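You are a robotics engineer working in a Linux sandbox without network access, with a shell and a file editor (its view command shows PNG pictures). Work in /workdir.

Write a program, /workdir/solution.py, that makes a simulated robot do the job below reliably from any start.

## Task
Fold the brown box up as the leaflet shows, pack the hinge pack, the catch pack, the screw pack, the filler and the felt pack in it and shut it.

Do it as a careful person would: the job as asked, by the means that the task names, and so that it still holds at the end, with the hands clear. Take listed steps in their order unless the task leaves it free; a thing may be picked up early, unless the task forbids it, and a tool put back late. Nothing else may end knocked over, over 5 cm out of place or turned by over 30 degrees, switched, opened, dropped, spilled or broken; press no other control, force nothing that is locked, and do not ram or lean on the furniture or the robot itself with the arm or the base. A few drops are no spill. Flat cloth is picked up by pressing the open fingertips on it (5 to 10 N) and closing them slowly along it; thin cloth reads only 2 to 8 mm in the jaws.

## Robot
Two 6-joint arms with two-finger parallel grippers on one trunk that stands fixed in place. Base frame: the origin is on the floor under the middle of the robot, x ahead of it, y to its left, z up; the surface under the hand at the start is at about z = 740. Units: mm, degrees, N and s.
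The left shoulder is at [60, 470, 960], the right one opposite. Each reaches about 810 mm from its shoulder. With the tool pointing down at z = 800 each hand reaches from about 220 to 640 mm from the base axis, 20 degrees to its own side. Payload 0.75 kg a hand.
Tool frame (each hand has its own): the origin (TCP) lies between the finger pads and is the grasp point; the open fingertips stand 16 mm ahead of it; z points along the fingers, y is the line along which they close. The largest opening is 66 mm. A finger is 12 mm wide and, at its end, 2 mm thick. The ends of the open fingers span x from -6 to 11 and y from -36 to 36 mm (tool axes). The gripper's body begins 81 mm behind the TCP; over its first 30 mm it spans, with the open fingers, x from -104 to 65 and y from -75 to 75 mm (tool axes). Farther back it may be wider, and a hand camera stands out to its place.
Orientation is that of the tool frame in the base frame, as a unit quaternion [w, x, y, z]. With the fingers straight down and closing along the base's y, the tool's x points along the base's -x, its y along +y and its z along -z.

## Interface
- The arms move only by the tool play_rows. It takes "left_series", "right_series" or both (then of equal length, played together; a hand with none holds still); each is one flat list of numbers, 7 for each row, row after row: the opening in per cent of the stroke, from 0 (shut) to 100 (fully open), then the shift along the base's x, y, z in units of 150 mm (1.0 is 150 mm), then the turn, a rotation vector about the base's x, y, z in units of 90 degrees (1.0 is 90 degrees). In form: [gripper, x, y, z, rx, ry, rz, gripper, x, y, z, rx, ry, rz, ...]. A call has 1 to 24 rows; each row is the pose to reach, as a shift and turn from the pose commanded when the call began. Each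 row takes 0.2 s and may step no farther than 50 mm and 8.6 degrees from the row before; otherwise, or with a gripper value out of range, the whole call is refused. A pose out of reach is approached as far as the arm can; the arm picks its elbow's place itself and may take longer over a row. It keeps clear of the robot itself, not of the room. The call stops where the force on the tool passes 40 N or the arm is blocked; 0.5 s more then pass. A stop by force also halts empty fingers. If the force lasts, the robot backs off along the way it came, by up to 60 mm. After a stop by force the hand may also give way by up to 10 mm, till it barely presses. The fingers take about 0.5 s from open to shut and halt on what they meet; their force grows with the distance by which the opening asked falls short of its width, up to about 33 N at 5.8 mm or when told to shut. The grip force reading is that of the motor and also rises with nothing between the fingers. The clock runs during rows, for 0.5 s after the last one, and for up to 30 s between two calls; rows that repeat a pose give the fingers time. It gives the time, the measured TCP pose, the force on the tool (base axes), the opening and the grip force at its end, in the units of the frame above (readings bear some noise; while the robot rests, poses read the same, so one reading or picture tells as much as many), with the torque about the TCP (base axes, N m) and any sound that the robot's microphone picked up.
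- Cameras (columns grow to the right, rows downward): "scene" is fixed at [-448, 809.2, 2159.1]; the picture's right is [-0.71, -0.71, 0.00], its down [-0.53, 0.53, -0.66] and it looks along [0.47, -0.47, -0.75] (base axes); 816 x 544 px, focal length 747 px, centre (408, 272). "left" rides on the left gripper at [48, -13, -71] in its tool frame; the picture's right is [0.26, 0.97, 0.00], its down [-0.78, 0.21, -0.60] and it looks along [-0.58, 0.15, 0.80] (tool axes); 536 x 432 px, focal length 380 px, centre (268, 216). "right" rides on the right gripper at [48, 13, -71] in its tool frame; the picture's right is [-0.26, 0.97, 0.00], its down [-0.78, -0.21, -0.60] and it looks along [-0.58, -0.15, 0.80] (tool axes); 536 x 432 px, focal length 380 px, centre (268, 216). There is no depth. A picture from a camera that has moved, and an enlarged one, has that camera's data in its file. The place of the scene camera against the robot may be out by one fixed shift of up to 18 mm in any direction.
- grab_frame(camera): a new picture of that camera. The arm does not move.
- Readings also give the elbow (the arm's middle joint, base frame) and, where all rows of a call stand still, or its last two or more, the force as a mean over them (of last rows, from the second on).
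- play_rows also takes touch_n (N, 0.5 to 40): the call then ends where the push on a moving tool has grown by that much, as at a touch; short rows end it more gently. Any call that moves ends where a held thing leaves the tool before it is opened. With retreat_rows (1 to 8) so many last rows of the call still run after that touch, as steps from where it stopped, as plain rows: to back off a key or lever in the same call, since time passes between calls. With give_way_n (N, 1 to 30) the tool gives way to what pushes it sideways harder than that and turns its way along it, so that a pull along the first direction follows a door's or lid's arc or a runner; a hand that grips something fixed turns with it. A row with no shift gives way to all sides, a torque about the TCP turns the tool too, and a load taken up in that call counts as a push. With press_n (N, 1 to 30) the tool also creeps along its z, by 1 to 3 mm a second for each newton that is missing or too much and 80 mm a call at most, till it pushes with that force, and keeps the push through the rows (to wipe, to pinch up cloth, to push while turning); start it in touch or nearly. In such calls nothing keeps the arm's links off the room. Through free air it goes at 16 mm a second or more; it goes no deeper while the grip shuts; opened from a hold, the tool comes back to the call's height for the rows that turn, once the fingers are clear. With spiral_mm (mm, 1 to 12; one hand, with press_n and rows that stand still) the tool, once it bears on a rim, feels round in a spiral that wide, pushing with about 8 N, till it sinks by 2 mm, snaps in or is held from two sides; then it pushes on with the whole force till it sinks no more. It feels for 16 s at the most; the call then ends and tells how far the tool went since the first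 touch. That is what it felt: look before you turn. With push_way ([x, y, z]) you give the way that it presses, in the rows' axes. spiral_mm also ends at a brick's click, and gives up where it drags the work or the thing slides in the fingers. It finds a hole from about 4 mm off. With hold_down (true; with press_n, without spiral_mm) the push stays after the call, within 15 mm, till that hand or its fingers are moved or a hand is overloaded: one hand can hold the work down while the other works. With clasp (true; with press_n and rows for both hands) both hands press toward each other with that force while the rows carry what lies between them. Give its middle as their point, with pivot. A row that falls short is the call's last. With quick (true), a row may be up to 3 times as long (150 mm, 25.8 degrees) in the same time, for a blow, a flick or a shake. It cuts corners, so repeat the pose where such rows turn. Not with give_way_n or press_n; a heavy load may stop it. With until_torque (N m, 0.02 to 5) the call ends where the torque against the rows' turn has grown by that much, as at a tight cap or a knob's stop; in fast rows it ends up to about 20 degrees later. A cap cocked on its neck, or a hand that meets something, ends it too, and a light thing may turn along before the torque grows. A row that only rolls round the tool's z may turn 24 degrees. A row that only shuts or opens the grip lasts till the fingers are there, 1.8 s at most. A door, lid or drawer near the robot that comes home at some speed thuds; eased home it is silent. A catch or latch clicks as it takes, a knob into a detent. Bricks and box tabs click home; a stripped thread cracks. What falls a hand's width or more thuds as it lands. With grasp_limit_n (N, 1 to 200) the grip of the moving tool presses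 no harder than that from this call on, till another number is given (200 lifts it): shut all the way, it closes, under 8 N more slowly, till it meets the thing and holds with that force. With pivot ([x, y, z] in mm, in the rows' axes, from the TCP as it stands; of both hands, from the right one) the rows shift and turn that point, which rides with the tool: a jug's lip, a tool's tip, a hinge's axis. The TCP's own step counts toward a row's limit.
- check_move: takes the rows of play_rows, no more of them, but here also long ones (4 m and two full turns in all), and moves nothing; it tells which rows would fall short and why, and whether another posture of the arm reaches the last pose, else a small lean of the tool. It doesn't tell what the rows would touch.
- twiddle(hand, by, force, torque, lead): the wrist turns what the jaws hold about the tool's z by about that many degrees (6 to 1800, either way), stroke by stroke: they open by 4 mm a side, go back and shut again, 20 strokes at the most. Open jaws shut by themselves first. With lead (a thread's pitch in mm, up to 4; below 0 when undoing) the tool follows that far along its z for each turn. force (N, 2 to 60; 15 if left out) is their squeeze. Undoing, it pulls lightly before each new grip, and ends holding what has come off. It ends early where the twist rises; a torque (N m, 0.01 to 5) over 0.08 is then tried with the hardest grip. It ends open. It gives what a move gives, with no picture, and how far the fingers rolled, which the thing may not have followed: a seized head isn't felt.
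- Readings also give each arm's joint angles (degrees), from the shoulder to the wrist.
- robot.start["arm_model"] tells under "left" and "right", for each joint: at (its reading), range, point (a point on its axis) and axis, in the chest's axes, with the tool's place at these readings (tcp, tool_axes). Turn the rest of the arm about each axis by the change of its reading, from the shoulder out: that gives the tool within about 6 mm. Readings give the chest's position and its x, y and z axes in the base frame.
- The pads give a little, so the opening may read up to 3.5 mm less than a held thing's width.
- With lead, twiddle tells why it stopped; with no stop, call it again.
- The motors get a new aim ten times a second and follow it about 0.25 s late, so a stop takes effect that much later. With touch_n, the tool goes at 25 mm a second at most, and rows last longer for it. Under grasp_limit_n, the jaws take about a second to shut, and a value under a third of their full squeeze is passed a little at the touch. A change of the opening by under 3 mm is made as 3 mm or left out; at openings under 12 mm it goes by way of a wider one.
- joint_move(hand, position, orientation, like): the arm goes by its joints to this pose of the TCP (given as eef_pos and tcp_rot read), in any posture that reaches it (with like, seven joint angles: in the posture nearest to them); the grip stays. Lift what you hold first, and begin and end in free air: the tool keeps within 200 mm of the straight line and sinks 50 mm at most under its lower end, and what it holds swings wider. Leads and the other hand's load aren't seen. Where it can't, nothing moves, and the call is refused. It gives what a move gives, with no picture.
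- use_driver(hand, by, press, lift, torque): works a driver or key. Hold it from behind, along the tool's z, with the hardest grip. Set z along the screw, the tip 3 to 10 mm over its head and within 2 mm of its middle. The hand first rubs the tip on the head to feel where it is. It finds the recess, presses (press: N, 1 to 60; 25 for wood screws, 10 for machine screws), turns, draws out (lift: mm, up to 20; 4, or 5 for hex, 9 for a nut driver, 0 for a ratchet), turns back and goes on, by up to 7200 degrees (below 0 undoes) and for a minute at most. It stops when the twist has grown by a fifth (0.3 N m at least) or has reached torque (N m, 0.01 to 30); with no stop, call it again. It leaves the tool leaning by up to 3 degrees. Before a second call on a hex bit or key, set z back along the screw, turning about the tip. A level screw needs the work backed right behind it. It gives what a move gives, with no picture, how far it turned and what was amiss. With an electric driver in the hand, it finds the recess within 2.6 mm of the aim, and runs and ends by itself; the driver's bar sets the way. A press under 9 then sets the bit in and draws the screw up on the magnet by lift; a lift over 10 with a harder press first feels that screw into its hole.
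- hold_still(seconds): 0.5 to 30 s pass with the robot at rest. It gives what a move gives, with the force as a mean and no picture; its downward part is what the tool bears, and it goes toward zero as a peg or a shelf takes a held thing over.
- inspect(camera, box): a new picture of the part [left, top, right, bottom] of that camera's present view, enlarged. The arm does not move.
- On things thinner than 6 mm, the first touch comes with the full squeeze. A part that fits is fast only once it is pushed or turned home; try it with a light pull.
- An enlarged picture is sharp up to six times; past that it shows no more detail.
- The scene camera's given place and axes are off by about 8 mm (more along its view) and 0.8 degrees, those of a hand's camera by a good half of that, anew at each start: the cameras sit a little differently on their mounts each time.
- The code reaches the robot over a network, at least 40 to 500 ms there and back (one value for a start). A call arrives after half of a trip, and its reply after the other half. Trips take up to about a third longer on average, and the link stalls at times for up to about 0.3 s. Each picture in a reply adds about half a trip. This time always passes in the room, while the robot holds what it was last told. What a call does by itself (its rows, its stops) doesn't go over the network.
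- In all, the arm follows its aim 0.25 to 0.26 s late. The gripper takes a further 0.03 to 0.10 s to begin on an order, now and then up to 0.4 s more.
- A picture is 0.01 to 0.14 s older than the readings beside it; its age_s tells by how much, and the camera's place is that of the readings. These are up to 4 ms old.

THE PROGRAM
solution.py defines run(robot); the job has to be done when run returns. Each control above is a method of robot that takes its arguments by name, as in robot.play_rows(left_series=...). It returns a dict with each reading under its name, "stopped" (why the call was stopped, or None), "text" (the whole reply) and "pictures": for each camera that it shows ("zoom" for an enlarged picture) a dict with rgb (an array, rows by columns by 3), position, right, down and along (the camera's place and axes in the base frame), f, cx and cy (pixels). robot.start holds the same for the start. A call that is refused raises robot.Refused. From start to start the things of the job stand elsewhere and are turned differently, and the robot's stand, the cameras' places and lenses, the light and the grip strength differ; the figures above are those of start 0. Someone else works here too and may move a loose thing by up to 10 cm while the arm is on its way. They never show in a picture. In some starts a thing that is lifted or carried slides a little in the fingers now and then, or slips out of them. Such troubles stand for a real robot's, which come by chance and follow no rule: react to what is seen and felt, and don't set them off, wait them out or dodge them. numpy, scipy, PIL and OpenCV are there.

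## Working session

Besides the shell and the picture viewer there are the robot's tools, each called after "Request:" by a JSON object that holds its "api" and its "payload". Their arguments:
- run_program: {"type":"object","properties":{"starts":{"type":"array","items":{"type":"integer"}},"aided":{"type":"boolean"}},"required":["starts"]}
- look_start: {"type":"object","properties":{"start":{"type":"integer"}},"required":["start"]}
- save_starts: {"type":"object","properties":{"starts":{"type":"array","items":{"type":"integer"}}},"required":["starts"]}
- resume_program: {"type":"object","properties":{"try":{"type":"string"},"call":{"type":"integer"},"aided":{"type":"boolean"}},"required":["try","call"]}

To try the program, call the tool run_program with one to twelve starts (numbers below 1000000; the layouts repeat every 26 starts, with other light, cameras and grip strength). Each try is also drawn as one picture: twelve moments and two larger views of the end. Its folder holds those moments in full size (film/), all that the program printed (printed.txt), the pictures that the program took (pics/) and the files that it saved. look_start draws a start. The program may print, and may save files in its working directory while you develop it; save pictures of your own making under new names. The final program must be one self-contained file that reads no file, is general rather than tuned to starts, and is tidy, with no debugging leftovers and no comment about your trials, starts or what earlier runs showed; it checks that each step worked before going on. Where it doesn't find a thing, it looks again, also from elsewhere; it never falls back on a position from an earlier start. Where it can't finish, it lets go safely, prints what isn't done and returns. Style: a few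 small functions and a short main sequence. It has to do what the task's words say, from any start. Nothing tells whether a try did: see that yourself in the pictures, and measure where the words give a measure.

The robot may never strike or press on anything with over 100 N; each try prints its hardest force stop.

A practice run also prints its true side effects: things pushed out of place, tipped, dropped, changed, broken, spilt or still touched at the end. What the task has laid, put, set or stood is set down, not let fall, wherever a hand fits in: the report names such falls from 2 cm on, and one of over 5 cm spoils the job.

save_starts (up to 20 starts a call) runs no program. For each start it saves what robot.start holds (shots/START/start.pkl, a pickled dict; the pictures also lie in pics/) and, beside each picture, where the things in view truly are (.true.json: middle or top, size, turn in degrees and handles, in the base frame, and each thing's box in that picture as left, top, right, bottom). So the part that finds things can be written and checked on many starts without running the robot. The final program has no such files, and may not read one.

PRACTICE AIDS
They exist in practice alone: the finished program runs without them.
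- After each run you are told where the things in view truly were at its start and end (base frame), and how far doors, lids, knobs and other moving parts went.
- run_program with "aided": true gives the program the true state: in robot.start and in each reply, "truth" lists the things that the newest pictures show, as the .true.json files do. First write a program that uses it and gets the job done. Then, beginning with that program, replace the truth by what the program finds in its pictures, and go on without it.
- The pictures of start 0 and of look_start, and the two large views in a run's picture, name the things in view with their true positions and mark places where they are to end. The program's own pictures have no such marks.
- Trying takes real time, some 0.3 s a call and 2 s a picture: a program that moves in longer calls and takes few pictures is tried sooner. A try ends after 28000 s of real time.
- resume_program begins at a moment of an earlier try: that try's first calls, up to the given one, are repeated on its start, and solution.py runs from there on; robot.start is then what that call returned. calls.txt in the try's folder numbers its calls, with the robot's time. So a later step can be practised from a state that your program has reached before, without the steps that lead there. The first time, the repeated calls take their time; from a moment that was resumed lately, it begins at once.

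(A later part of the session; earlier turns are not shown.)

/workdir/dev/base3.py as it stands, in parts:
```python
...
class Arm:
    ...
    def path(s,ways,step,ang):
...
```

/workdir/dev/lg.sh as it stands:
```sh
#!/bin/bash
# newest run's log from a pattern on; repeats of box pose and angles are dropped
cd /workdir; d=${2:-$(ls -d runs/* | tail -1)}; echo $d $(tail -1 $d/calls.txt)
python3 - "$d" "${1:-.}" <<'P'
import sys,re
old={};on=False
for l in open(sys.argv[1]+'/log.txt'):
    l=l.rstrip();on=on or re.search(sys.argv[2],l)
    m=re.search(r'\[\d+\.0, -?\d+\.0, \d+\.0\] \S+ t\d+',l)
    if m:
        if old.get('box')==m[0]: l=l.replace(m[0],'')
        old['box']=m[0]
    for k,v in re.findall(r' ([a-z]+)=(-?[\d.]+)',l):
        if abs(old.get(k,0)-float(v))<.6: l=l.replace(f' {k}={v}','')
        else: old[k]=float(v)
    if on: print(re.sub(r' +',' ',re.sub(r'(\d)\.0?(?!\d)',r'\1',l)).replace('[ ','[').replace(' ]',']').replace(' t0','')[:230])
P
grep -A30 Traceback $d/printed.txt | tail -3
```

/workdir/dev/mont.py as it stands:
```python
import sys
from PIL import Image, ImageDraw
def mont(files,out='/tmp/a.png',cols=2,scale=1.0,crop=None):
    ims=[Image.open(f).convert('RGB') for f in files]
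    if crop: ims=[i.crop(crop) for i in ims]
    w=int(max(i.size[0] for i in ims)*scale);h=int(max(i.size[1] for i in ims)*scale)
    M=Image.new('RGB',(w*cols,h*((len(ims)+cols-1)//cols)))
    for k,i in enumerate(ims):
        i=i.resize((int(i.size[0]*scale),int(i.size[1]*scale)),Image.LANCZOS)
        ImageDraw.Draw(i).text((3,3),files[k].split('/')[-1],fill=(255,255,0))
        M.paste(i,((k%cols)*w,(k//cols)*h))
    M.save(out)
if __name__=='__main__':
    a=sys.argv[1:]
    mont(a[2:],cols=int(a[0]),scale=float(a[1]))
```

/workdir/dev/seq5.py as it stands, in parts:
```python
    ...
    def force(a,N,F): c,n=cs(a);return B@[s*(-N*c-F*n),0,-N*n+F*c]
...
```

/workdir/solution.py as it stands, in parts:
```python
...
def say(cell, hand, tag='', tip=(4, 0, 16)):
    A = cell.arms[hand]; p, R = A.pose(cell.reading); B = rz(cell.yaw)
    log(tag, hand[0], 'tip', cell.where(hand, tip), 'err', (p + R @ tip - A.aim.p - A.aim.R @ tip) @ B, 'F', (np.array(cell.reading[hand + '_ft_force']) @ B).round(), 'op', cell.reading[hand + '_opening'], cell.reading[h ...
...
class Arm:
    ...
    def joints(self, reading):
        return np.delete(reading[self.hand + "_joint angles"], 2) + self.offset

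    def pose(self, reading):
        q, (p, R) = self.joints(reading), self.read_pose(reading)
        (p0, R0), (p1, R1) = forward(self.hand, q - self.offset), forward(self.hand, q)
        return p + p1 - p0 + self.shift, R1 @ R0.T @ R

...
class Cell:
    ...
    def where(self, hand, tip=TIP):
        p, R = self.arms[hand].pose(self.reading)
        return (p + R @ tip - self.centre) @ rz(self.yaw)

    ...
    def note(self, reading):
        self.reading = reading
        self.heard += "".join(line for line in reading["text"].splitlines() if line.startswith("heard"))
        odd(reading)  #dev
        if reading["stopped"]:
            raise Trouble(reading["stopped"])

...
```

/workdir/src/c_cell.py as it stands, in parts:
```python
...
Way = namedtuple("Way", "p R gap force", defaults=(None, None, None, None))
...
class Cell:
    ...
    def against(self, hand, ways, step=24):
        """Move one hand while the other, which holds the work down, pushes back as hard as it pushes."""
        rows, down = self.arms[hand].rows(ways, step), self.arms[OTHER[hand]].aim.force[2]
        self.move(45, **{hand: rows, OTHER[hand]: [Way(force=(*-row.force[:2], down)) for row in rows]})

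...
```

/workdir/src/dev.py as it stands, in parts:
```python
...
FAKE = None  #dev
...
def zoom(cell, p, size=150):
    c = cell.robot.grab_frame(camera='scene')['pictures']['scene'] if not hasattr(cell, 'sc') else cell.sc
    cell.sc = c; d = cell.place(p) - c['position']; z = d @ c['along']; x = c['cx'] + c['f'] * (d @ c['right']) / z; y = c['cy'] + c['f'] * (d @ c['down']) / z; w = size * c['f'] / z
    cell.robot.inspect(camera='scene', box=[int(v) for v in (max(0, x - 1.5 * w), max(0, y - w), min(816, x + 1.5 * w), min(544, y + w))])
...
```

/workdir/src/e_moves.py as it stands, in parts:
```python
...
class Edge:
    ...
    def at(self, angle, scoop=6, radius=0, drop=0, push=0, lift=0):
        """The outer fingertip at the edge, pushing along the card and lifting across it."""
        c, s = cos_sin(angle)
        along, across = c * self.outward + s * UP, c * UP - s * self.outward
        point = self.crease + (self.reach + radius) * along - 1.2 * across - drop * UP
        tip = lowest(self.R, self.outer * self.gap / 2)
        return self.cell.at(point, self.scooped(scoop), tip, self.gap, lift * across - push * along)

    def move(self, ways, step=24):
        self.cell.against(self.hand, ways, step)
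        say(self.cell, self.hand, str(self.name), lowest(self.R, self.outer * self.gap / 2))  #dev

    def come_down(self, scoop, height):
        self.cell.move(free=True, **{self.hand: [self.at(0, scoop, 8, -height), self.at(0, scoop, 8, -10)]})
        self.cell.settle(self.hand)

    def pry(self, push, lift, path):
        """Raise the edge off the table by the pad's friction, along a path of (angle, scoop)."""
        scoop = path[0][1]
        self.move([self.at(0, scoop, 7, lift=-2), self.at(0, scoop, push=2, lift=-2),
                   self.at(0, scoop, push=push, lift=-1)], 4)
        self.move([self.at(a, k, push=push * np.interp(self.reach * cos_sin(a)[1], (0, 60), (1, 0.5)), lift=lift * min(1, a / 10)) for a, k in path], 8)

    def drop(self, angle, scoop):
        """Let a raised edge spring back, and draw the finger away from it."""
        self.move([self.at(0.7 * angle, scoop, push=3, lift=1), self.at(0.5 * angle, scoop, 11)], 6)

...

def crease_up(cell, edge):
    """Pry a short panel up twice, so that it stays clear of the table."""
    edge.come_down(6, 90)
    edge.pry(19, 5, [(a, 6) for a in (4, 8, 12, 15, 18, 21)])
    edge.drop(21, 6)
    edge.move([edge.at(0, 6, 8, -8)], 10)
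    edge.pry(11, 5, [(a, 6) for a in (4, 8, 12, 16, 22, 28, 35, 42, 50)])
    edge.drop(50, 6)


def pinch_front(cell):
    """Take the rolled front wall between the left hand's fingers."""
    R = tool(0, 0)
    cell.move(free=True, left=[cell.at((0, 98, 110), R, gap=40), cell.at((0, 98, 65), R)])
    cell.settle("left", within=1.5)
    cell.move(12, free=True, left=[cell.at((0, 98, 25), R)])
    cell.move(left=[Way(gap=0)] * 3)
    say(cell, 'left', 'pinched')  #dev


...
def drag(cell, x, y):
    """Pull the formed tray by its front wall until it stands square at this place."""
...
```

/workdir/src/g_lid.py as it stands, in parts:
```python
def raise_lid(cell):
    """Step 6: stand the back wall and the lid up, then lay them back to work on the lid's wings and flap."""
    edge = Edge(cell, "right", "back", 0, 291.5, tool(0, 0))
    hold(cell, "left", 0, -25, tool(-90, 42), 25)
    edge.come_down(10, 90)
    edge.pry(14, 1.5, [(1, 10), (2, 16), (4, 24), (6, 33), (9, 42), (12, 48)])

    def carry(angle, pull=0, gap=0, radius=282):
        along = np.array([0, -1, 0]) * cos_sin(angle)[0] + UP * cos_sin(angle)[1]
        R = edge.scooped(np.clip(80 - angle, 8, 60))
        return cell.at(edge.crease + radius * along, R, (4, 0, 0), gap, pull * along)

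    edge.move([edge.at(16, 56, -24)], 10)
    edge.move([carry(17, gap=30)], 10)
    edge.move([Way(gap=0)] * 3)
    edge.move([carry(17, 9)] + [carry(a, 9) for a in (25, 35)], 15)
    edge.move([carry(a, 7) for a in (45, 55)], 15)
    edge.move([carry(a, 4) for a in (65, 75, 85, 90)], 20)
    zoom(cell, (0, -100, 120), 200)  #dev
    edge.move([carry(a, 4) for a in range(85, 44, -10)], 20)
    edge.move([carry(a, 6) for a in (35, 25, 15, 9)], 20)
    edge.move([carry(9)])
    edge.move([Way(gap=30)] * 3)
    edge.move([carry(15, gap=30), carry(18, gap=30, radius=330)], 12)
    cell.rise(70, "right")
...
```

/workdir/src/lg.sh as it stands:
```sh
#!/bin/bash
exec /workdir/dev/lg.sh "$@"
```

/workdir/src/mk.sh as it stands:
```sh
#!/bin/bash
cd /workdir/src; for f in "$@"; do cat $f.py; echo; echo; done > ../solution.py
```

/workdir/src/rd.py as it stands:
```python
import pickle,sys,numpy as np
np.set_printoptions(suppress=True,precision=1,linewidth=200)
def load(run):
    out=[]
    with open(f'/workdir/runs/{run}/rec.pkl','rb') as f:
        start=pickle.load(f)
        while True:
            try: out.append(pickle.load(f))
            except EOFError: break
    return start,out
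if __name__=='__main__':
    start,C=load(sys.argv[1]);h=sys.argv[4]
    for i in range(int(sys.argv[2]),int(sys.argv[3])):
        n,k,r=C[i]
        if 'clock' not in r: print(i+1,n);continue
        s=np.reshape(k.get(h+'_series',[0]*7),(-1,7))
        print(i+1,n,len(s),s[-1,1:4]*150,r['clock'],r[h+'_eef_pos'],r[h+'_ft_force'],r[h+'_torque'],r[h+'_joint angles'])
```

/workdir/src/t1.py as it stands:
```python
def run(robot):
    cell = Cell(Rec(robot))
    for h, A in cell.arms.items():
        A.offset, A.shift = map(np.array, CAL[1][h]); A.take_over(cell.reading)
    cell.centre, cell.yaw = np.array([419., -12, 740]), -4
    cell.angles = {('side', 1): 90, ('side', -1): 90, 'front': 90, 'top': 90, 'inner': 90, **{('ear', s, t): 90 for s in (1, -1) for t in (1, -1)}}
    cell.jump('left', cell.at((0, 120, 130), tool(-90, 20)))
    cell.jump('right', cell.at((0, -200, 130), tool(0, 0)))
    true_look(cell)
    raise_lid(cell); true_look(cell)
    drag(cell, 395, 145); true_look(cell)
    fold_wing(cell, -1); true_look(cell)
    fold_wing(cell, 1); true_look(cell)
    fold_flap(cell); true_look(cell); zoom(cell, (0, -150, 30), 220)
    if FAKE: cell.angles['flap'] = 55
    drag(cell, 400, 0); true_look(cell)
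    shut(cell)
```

View /workdir/runs/036_start1/film.png

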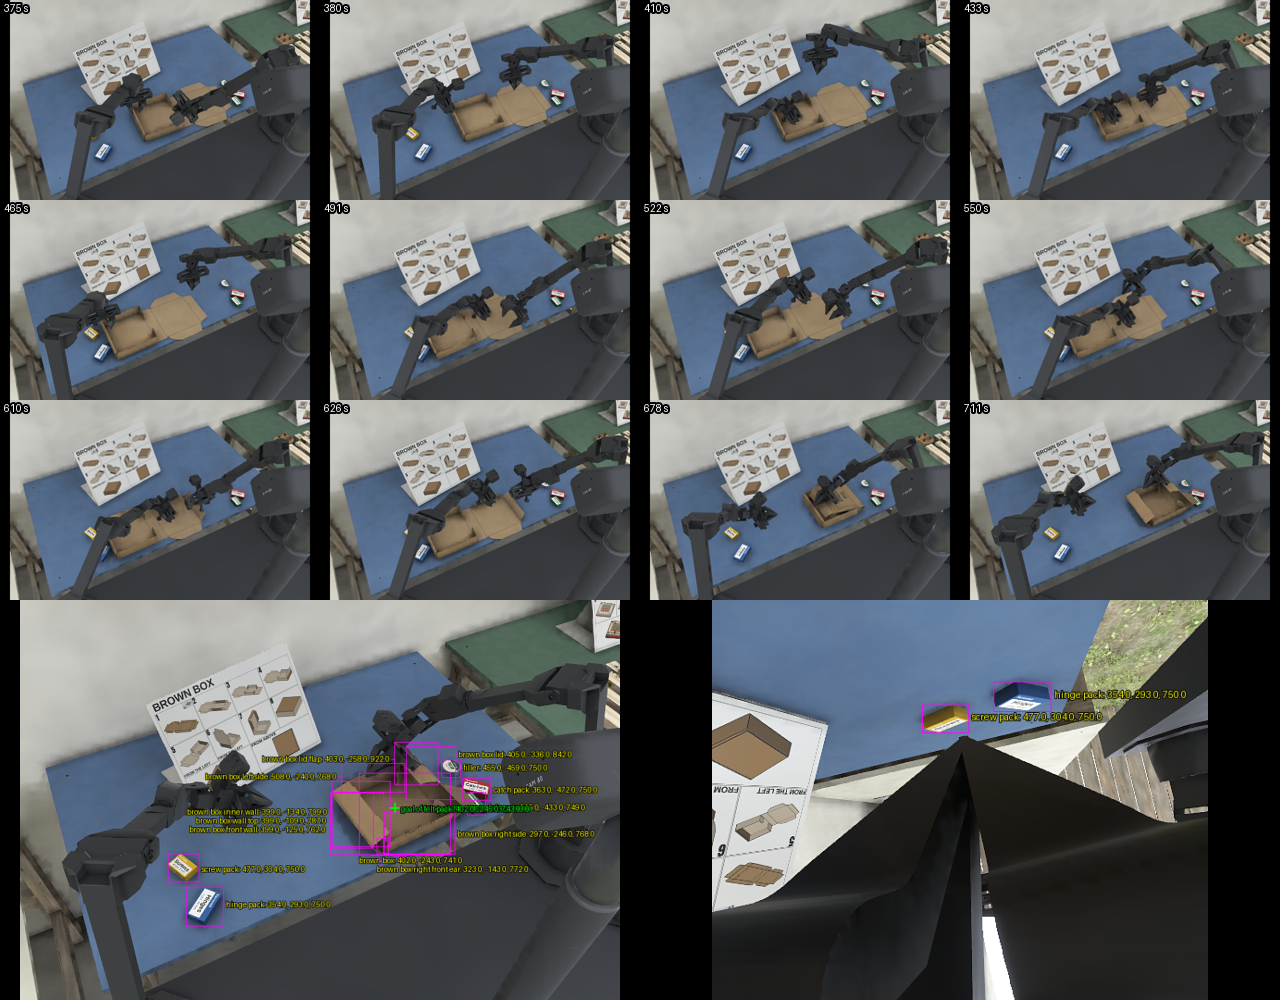

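```bash
cd /workdir/src; dev=../dev; $dev/lg.sh "lid 110" | cut -c1-190; cat > rp.py <<'EOF'
"""replays a recorded run offline with a chattier say()"""
import sys,os,pickle,numpy as np
sys.path.insert(0,'/workdir/src')
from rd import load
run=sys.argv[1];start,C=load(run);lo,hi=int(sys.argv[2]),int(sys.argv[3])
g={};exec(compile(open(f'/workdir/runs/{run}/solution.py').read(),'s','exec'),g)
class R:
    Refused=Exception
    def __init__(s): s.start=start;s.i=0;s.truth=start.get('truth')
    def __getattr__(s,n):
        def call(**k):
            if s.i>=hi: sys.exit()
            s.i+=1;r=C[s.i-1][2];s.truth=r.get('truth') or s.truth;return r
        return call
robot=R();g['Rec']=lambda *a:robot;g['log']=lambda *a:None
order=g['Arm'].order
def o(s,w): r=order(s,w);s.told=r[2];return r
g['Arm'].order=o;note=g['Cell'].note
np.set_printoptions(suppress=True,precision=2,linewidth=220)
def n(c,r):
    note(c,r)
    if robot.i>=lo:
        for h in sys.argv[4:]:
            A=c.arms[h];q=A.joints(r);sag,play=g['sag_and_play'](h,q)
            print(robot.i,h[0],'err',(A.pose(r)[0]-A.aim.p).round(1),'ff',A.aim.force.round(),'F',np.round(r[h+'_ft_force']),'T',r[h+'_torque'],'\n     strain',A.told+A.offset+sag-q,'qerr',q-A.q,'drift',A.drift.round(1),'trim',np.where(A.drift>0,A.trim[1],A.trim[0]))
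g['Cell'].note=n;os.chdir('/tmp');g['run'](robot)
EOF
python3 rp.py 036_start1 7 14 right; python3 rd.py 036_start1 8 14 right
```

```text
runs/036_start1 351 711.2 s inspect
lid 110 r tip [1.2 -50.2 212.2] err [1.2 -2 1.7] F [-3 -3 1] op 0 25.8 [402, 8, 741] -180 l=82
lid 140 r tip [1.1 11.7 157.3] err [1.1 0.8 4.9] F [-2 -2 3] op 0 25.5 lf=85.3 l=108 llw=108.1
lid 154 r tip [1 34 131.8] err [1 2.8 9.9] F [-1 -0 6] op 0 26 lf=76.1 l=126.1
on flap l tip [-2.3 92.5 121.5] err [-2.3 1 -2.4] F [-3 2 1] op 0 23.4 [401, -4, 741] -180 lf=71.4 fw=89.5 l=123.1
backing r tip [11.3 -106.5 63.2] err [11.3 -2 15.2] F [-6 -11 25] op 0 26 [411, -201, 741] 180 wt=73.8 lf=59.9 iw=105.2 l=127.5 ls=87.9 rs=87.9 llw=130.6
flap 67 80 l tip [-2.2 87.1 113.2] err [-2.2 -0.9 -2.5] F [-3 1 1] op 0 23.3 wt=72.3 iw=106.6 rfe=90.2 llw=132.5
flap 69 95 l tip [-3.4 82.1 103.6] err [-3.4 -1.9 -2] F [-2 1 2] op 0 23.5 wt=71.5 iw=107.3 l=126.4
flap 73 104 l tip [-2.3 79.4 93.3] err [-2.3 -3.7 1.8] F [-2 0 1] op 0 23.2 [411, -199, 742] -180 wt=66.6 iw=76.3 fw=87.7 rfe=89.3 ls=86.9 rs=86.9 llw=116.3
flap 78 104 l tip [-3.6 82.1 77.2] err [-3.6 -3.5 2.1] F [-2 1 2] op 0 23.2 [411, -199, 742] -180 t1 iw=71.5 l=125.7 llw=113
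flap 82 101 l tip [-3.1 84.8 64.2] err [-3.1 -3.2 2.3] F [-2 1 2] op 0 23.6 iw=70.3 llw=111.3
let go l tip [-1.9 100.1 64.4] err [-1.9 0.1 -0.1] F [3 -1 -2] op 0 23.4 [411, -199, 742] -180 llw=110.1
over l tip [-0.3 71.3 109.2] err [-0.3 1.3 -0.8] F [-2 2 3] op 0 22.6 llw=109.4
home l tip [-2.4 71.1 51.3] err [-2.4 2.1 -7.8] F [-1 1 1] op 0 23.4 [411, -198, 741] -180
off l tip [0.5 90.2 109.1] err [0.5 0.2 -0.9] F [3 -2 -2] op 0 23.3 [403, -242, 741] -178 lf=57.3 iw=60.5 wt=47.7 fw=82.4 rfe=88.3 l=123.7 ls=83.7 rs=83.7 llw=103.4
end l tip [-0.2 91 109.8] err [-0.2 1 -0.2] F [2 -2 -3] op 0 23.6 [402, -243, 741] -178 lf=47.8 iw=59.2 fw=67.8 rfe=85.6
7 r err [-0.7 -1.5  0.7] ff [0. 0. 0.] F [2. 0. 1.] T [0.01, 0.07, 0.02] 
     strain [-0.04  1.2   0.23  0.5  -0.15 -0.59] qerr [-0.16 -0.12  0.22 -0.2  -0.13  0.34] drift [-1.  1.  1.  1. -1. -1.] trim [0. 0. 0. 0. 0. 0.]
8 r err [-1.2 -0.1 -0.9] ff [0. 0. 0.] F [-3. -0.  1.] T [-0.02, -0.07, -0.03] 
     strain [ 0.26  1.02 -0.57  0.31  0.31 -0.33] qerr [-0.06  0.18  0.12  0.2  -0.03 -0.26] drift [ 1.  1. -1.  1.  1. -1.] trim [ 0.    0.12  0.    0.2   0.   -0.34]
9 r err [1.4 0.3 1.9] ff [0. 0. 0.] F [-1. -0. -2.] T [0.03, -0.07, -0.04] 
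     strain [ 0.22 -0.96 -0.18  0.   -0.28  0.12] qerr [ 0.04 -0.12 -0.38 -0.3   0.37 -0.16] drift [ 1. -1. -1. -1.  0.  0.] trim [ 0.06  0.   -0.12  0.    0.13 -0.08]
10 r err [ 1.1 -0.1  1. ] ff [0. 0. 0.] F [1. 1. 1.] T [0.02, 0.08, 0.03] 
     strain [ 0.02  0.94  0.51  0.11 -0.31  0.32] qerr [-0.06  0.08 -0.28  0.2   0.17 -0.36] drift [-1.  1.  1.  1. -1.  0.] trim [ 0.16 -0.06 -0.22  0.01  0.13 -0.08]
11 r err [-0.4  1.2  1. ] ff [ 1. 14. -1.] F [-5. -7.  5.] T [-0.21, 0.04, -0.04] 
     strain [ 0.87  0.92 -0.26  1.15 -0.36 -0.64] qerr [ 0.27 -0.04 -0.1  -0.25  0.06  1.16] drift [ 1.   1.  -1.  -0.3 -1.   1. ] trim [ 0.06 -0.15  0.26  0.3  -0.03  0.  ]
12 r err [-2.4  4.3  1.1] ff [0. 7. 0.] F [-0.  1.  0.] T [-0.1, -0.03, -0.02] 
     strain [-0.2   0.31 -0.3   0.29  0.25 -0.17] qerr [ 0.61 -0.03  0.17  0.15  0.42 -0.06] drift [-1.   0.3 -1.   1.   1.  -1. ] trim [ 0.16 -0.15  0.26 -0.19  0.03 -0.08]
13 r err [-1.4 -0.1 -0.1] ff [-0.  0.  0.] F [ 1. -1.  1.] T [-0.11, -0.02, -0.05] 
     strain [ 0.2   0.85  0.52  0.32  0.11 -0.2 ] qerr [ 0.06  0.07 -0.02 -0.21  0.2  -0.13] drift [ 1.  1.  1.  1.  1. -1.] trim [ 0.06 -0.15  0.06 -0.19  0.03 -0.08]
14 r err [-2.6  1.2  0.5] ff [0. 0. 0.] F [-4. -0.  1.] T [-0.09, -0.02, -0.04] 
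     strain [-0.17  0.97 -0.29  0.3  -0.01 -0.15] qerr [ 0.12 -0.03  0.14 -0.19  0.32 -0.17] drift [-1.  1. -1.  1.  1. -1.] trim [ 0.16 -0.15  0.26 -0.19  0.03 -0.08]
9 play_rows 1 [ 8.5 -0.  14.2] 391.4 [398.5, -383.1, 772.2] [-0.8, -0.4, -2.1] [0.03, -0.07, -0.04] [9.2, 23.2, 0.0, 120.7, 15.0, 37.5, 1.6]
10 play_rows 1 [-11.2  -2.6 -15.3] 392.2 [398.2, -383.4, 771.4] [1.3, 0.9, 0.7] [0.02, 0.08, 0.03] [9.1, 23.4, 0.0, 120.8, 15.5, 37.3, 1.4]
11 play_rows 9 [ 3.9 17.1 -7.1] 394.6 [397.2, -374.2, 761.4] [-4.8, -7.0, 5.1] [-0.21, 0.04, -0.04] [10.7, 25.1, 0.0, 120.6, 15.7, 35.6, 3.4]
12 play_rows 13 [ -3.6 -13.6  80.6] 398.0 [393.3, -379.2, 837.8] [-0.4, 0.6, 0.0] [-0.1, -0.03, -0.02] [-10.0, 22.5, 0.0, 122.4, 55.8, 63.3, -45.1]
13 play_rows 3 [-3.8 21.8  8.7] 399.2 [395.6, -360.6, 851.3] [0.6, -0.7, 1.2] [-0.11, -0.02, -0.05] [-9.6, 23.8, 0.0, 122.4, 62.4, 68.1, -48.8]
14 play_rows 4 [  3.7 -19.4 -23.7] 400.7 [393.6, -376.2, 826.7] [-3.5, -0.2, 1.3] [-0.09, -0.02, -0.04] [-13.6, 30.6, 0.0, 121.3, 63.9, 71.1, -56.3]
```

```bash
cd /workdir/src && python3 - <<'EOF'
s=open('e_moves.py').read()
a=s.index('    def pry(');b=s.index('    def drop(')
s=s[:a]+'''    def pry(self, lift, path):
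        """Raise the edge off the table by the pad's friction, along a path of (angle, scoop, push)."""
        scoop = path[0][1]
        self.move([self.at(0, scoop, 7, lift=-2), self.at(0, scoop, push=2, lift=-2),
                   self.at(0, scoop, push=22, lift=-1), self.at(0, scoop, push=22)], 4)
        for a, k, push in path: self.move([self.at(a, k, push=push, lift=lift * min(1, a / 10))], 8)  #dev

'''+s[b:]
a=s.index('def crease_up(');b=s.index('def pinch_front(')
s=s[:a]+'''def crease_up(cell, edge):
    """Pry a short panel up twice, so that it stays clear of the table."""
    edge.come_down(6, 90)
    edge.pry(5, [(a, 6, push) for a, push in ((5, 22), (10, 22), (15, 22), (20, 22), (27, 20), (35, 16), (43, 12), (50, 8))])
    edge.drop(50, 6)


'''+s[b:]
s=s.replace("Way(force=(*-row.force[:2], down))","Way(force=(*-0.7 * row.force[:2], down))")
open('e_moves.py','w').write(s)
s=open('c_cell.py').read()
s=s.replace("Way(force=(*-row.force[:2], down))","Way(force=(*-0.7 * row.force[:2], down))")
open('c_cell.py','w').write(s)
s=open('g_lid.py').read()
s=s.replace("edge.pry(14, 1.5, [(1, 10), (2, 16), (4, 24), (6, 33), (9, 42), (12, 48)])","""edge.pry(1.5, [(0.4, 10, 22), (1, 10, 22), (2, 12, 16), (4, 20, 10), (6, 30, 8), (9, 40, 7), (12, 48, 6)])
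    zoom(cell, (0, -300, 20), 150)  #dev""")
s=s.replace("""    edge.move([carry(17, 9)] + [carry(a, 9) for a in (25, 35)], 15)
    edge.move([carry(a, 7) for a in (45, 55)], 15)""","""    assert FAKE or cell.reading['right_opening'] > 0.5  #dev
    for a, pull in ((17, 5), (17, 10), (22, 10), (28, 10), (35, 10), (45, 8), (55, 7)): edge.move([carry(a, pull)], 15)  #dev
    zoom(cell, (0, -100, 60), 150)  #dev""")
open('g_lid.py','w').write(s)
s=open('t1.py').read()
s=s[:s.index("    drag(cell, 395, 145)")]
open('t2.py','w').write(s)
EOF
./mk.sh a_geo b_box dev c_cell e_moves g_lid t2 && python3 fake.py 1 | tail -2
```

```text
44 raise_lid:540/rise:396 {'l cam top': 7, 'l cam inner': 5}
fake ok 78.79999999999998 45
```

Request:
{"api": "resume_program", "payload": {"try": "034_start1", "call": 194, "aided": true}}

```text
start 1: the program crashed; ended at 407 s after 23 calls; force stops 0; side effects: fit box is still touched; picture: runs/037_start1/film.png
truly, at the start (base frame, mm): brown box middle [407.0, 13.0, 741.0], turned 170.0 degrees; hinge pack middle [354.0, 287.0, 750.0], turned 129.0 degrees; brown box inside top [407.0, 12.0, 743.0], turned 170.0 degrees; catch pack middle [364.0, -473.0, 750.0], turned -135.0 degrees; screw pack middle [477.0, 304.0, 750.0], turned -156.0 degrees; filler middle [455.0, -459.0, 750.0], turned 169.0 degrees; felt pack middle [325.0, -393.0, 749.0], turned 177.0 degrees; brown box lid middle [361.0, -234.0, 741.0], turned to 0.0 degrees (shut 90.0, open 0.0); brown box right side middle [281.0, 37.0, 741.0], turned to 0.0 degrees (shut 90.0, open 0.0); brown box right lid wing middle [245.0, -216.0, 741.0], turned to 0.0 degrees (shut 90.0, open 0.0); brown box right front ear middle [304.0, 162.0, 741.0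], turned to -0.0 degrees (shut 90.0, open 0.0); brown box back wall middle [384.0, -113.0, 741.0], turned to -0.0 degrees (shut 90.0, open 0.0); brown box lid flap middle [340.0, -350.0, 741.0], turned to 0.0 degrees (shut 90.0, open 0.0); brown box left lid wing middle [477.0, -259.0, 741.0], turned to 0.0 degrees (shut 90.0, open 0.0); brown box right back ear middle [258.0, -89.0, 741.0], turned to 0.0 degrees (shut 90.0, open 0.0); brown box front wall middle [430.0, 139.0, 741.0], turned to -0.0 degrees (shut 90.0, open 0.0)
truly, at the end (base frame, mm): brown box middle [419.0, -13.0, 741.0], turned 176.0 degrees; hinge pack middle [354.0, 287.0, 750.0], turned 129.0 degrees; catch pack middle [364.0, -474.0, 750.0], turned -135.0 degrees; screw pack middle [477.0, 304.0, 750.0], turned -156.0 degrees; filler middle [455.0, -459.0, 750.0], turned 169.0 degrees; felt pack middle [326.0, -435.0, 749.0], turned 179.0 degrees; brown box lid flap middle [396.0, -382.0, 742.0], turned to 0.4 degrees (shut 90.0, open 0.0); brown box left side middle [521.0, -20.0, 768.0], turned to 89.2 degrees (shut 90.0, open 0.0); brown box right side middle [318.0, -7.0, 768.0], turned to 89.3 degrees (shut 90.0, open 0.0); brown box left back ear middle [486.0, -117.0, 768.0], turned to 87.8 degrees (shut 90.0, open 0.0); brown box right back ear middle [341.0, -109.0, 768.0], turned to 85.4 degrees (shut 90.0, open 0.0); brown box back wall middle [411.0, -141.0, 742.0], turned to 0.3 degrees (shut 90.0, open 0.0); brown box inner wall middle [425.0, 81.0, 769.0], turned to 90.7 degrees (shut 90.0, open 0.0); brown box front wall middle [426.0, 88.0, 768.0], turned to 89.5 degrees (shut 90.0, open 0.0); brown box wall top middle [426.0, 85.0, 795.0], turned to 88.5 degrees (shut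 90.0, open 0.0); brown box left front ear middle [498.0, 81.0, 768.0], turned to 89.6 degrees (shut 90.0, open 0.0)
truly, parts that move: brown box lid turns from 90 (shut) to 0 (open) degrees: 0 at the start, 0 to 2.6 on the way, 2.6 at the end; brown box right side turns from 90 (shut) to 0 (open) degrees: 0 at the start, 0 to 89.3 on the way, 89.3 at the end; brown box right lid wing turns from 90 (shut) to 0 (open) degrees: 0 at the start, 0 to 0.2 on the way, 0.2 at the end; brown box right front ear turns from 90 (shut) to 0 (open) degrees: -0 at the start, -0 to 89.6 on the way, 89.6 at the end; brown box back wall turns from 90 (shut) to 0 (open) degrees: -0 at the start, -0 to 3.2 on the way, 0.3 at the end; brown box lid flap turns from 90 (shut) to 0 (open) degrees: 0 at the start, 0 to 0.4 on the way, 0.4 at the end; brown box left lid wing turns from 90 (shut) to 0 (open) degrees: 0 at the start, 0 to 0.1 on the way, 0.1 at the end; brown box right back ear turns from 90 (shut) to 0 (open) degrees: 0 at the start, 0 to 85.4 on the way, 85.4 at the end
Traceback (most recent call last):
  File "solution.py", line 624, in run
    raise_lid(cell); true_look(cell)
    ~~~~~~~~~^^^^^^
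  File "solution.py", line 522, in raise_lid
    assert FAKE or cell.reading['right_opening'] > 0.5  #dev
           ^^^^^^^^^^^^^^^^^^^^^^^^^^^^^^^^^^^^^^^^^^^
AssertionError
```

```bash
cd /workdir; dev/lg.sh | cut -c1-190; ls $(ls -d runs/* | tail -1)/pics/*zoom.png | tail -3
```

```text
runs/037_start1 217 407.2 s play_rows
look [418.7 -12.3 740] -3.7 [419, -12, 741] 176 wt=88.6 fw=89.5 iw=90.6 rfe=89.6 lbe=87.8 rbe=85.4
hold l tip [1.4 -24.3 3.2] err [1.4 0.7 0.2] F [-2 2 20] op 0 26 [419, -13, 741] 176 ls=89.3 rs=89.3
back r tip [-0.3 -391.9 1.3] err [-0.3 1.1 1] F [-5 -12 5] op 65.9 0.4 
back r tip [-0.2 -391.8 1.5] err [-0.2 1.2 -0.9] F [-1 -12 -2] op 65.9 0 
back r tip [0.2 -391.7 4] err [0.2 1.3 -1.4] F [-0 -14 -4] op 66.1 0.3 
back r tip [0.4 -391.6 10.7] err [0.4 1.3 0.2] F [2 -7 -2] op 65.9 0.4 bw=0.8 l=1.4
back r tip [0.2 -391.3 21.6] err [0.2 1 0.9] F [4 -4 -3] op 65.9 0.1 bw=1.9 l=2.6
back r tip [0.4 -390.2 31.7] err [0.4 1.4 0.9] F [3 -3 -1] op 65.9 0.2 bw=3
back r tip [-1 -388.3 46.3] err [-1 1.3 0.3] F [-1 -0 0] op 65.9 0 
back r tip [-2.5 -383 61.4] err [-2.5 3.9 0.4] F [-3 1 1] op 65.9 0.1 bw=0.3
back r tip [-0.8 -358.9 74.2] err [-0.8 0 0.1] F [0 -0 1] op 65.9 0.1 
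back r tip [-2 -372.9 47.5] err [-2 0.9 0.1] F [-3 1 1] op 30 0.1 
back r tip [-0.6 -373.5 47.8] err [-0.6 0.3 0.4] F [-3 -0 1] op 0 26.2 
    assert FAKE or cell.reading['right_opening'] > 0.5  #dev
           ^^^^^^^^^^^^^^^^^^^^^^^^^^^^^^^^^^^^^^^^^^^
AssertionError
runs/037_start1/pics/239_zoom.png
runs/037_start1/pics/260_zoom.png
```

```bash
cd /workdir; ls runs/035_start1/pics/*zoom.png | tail -5; ls runs/036_start1/pics/*zoom.png | tail -5; python3 dev/mont.py 2 0.8 $(ls runs/035_start1/pics/*zoom.png | tail -4 | head -2) $(ls runs/036_start1/pics/*zoom.png | tail -3 | head -1) runs/037_start1/pics/260_zoom.png; python3 - <<'EOF'
import sys;sys.path.insert(0,'/workdir/src')
from rd import *
for run,a,b in (('035_start1',105,120),('036_start1',124,138)):
  start,C=load(run)
  for i in range(a,b):
    T={t['name']:t for t in C[i][2].get('truth') or []}
    print(i+1,C[i][0],C[i][2].get('clock'),[(n[10:],T[n].get('now'),T[n].get('pivot'),T[n].get('tilt')) for n in('brown box','brown box back wall','brown box lid') if n in T])
EOF
```

```text
runs/035_start1/pics/257_zoom.png
runs/035_start1/pics/346_zoom.png
runs/035_start1/pics/363_zoom.png
runs/035_start1/pics/374_zoom.png
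runs/035_start1/pics/382_zoom.png
runs/036_start1/pics/260_zoom.png
runs/036_start1/pics/362_zoom.png
runs/036_start1/pics/381_zoom.png
runs/036_start1/pics/395_zoom.png
runs/036_start1/pics/403_zoom.png
106 play_rows 601.5 [('', None, None, 0), ('lid', -0.0, [395.0, -12.0, 742.0], None)]
107 play_rows 605.4 [('', None, None, 0), ('back wall', -0.0, [401.0, -99.0, 741.0], None), ('lid', 0.0, [401.0, -152.0, 741.0], None)]
108 play_rows 606.2 [('', None, None, 0), ('back wall', 0.1, [401.0, -100.0, 742.0], None), ('lid', -0.0, [401.0, -153.0, 742.0], None)]
109 play_rows 607.6 [('', None, None, 0), ('back wall', 0.0, [401.0, -100.0, 741.0], None), ('lid', -0.0, [401.0, -153.0, 742.0], None)]
110 play_rows 609.3 [('', None, None, 0), ('back wall', 0.0, [401.0, -100.0, 741.0], None), ('lid', -0.0, [401.0, -153.0, 742.0], None)]
111 grab_frame None [('', None, None, 0), ('back wall', 0.0, [401.0, -100.0, 741.0], None), ('lid', -0.0, [401.0, -153.0, 742.0], None)]
112 joint_move 612.9 [('', None, None, 0), ('lid', -0.0, [401.0, -153.0, 742.0], None)]
113 play_rows 618.0 [('', None, None, 0), ('lid', -0.0, [401.0, -153.0, 742.0], None)]
114 play_rows 620.2 [('', None, None, 0), ('lid', 2.2, [401.0, -152.0, 743.0], None)]
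115 play_rows 624.2 [('', None, None, 0), ('lid', 38.7, [402.0, -143.0, 767.0], None)]
116 play_rows 627.5 [('', None, None, 0), ('lid', 88.6, [402.0, -148.0, 758.0], None)]
117 play_rows 629.5 [('', None, None, 0), ('lid', 93.4, [402.0, -150.0, 742.0], None)]
118 play_rows 631.0 [('', None, None, 0), ('back wall', 5.6, [402.0, -97.0, 741.0], None)]
119 inspect None [('', None, None, 0), ('back wall', 5.6, [402.0, -97.0, 741.0], None)]
120 play_rows 635.1 [('', None, None, 0), ('back wall', 5.6, [401.0, -91.0, 741.0], None)]
125 play_rows 640.5 [('', None, None, 0), ('back wall', 0.0, [402.0, -101.0, 742.0], None), ('lid', -0.0, [402.0, -154.0, 742.0], None)]
126 play_rows 641.9 [('', None, None, 0), ('back wall', 0.0, [402.0, -101.0, 741.0], None), ('lid', -0.0, [402.0, -154.0, 741.0], None)]
127 play_rows 643.5 [('', None, None, 0), ('back wall', 0.0, [402.0, -101.0, 741.0], None), ('lid', -0.0, [402.0, -154.0, 741.0], None)]
128 grab_frame None [('', None, None, 0), ('back wall', 0.0, [402.0, -101.0, 741.0], None), ('lid', -0.0, [402.0, -154.0, 741.0], None)]
129 joint_move 647.1 [('', None, None, 0), ('lid', -0.0, [402.0, -154.0, 741.0], None)]
130 play_rows 652.2 [('', None, None, 0), ('lid', -0.0, [402.0, -154.0, 741.0], None)]
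131 play_rows 654.3 [('', None, None, 0), ('lid', 2.2, [402.0, -152.0, 743.0], None)]
132 play_rows 658.3 [('', None, None, 0), ('lid', 33.9, [403.0, -138.0, 770.0], None)]
133 play_rows 661.6 [('', None, None, 0), ('lid', 82.0, [403.0, -138.0, 770.0], None)]
134 play_rows 663.8 [('', None, None, 0), ('lid', 108.0, [403.0, -145.0, 755.0], None)]
135 play_rows 665.3 [('', None, None, 0), ('lid', 126.1, [403.0, -146.0, 746.0], None)]
136 inspect None [('', None, None, 0), ('lid', 126.1, [403.0, -146.0, 746.0], None)]
137 play_rows 669.3 [('', None, None, 0), ('lid', 123.1, [403.0, -158.0, 754.0], None)]
138 play_rows 670.5 [('', None, None, 0), ('lid', 123.1, [403.0, -158.0, 754.0], None)]
```

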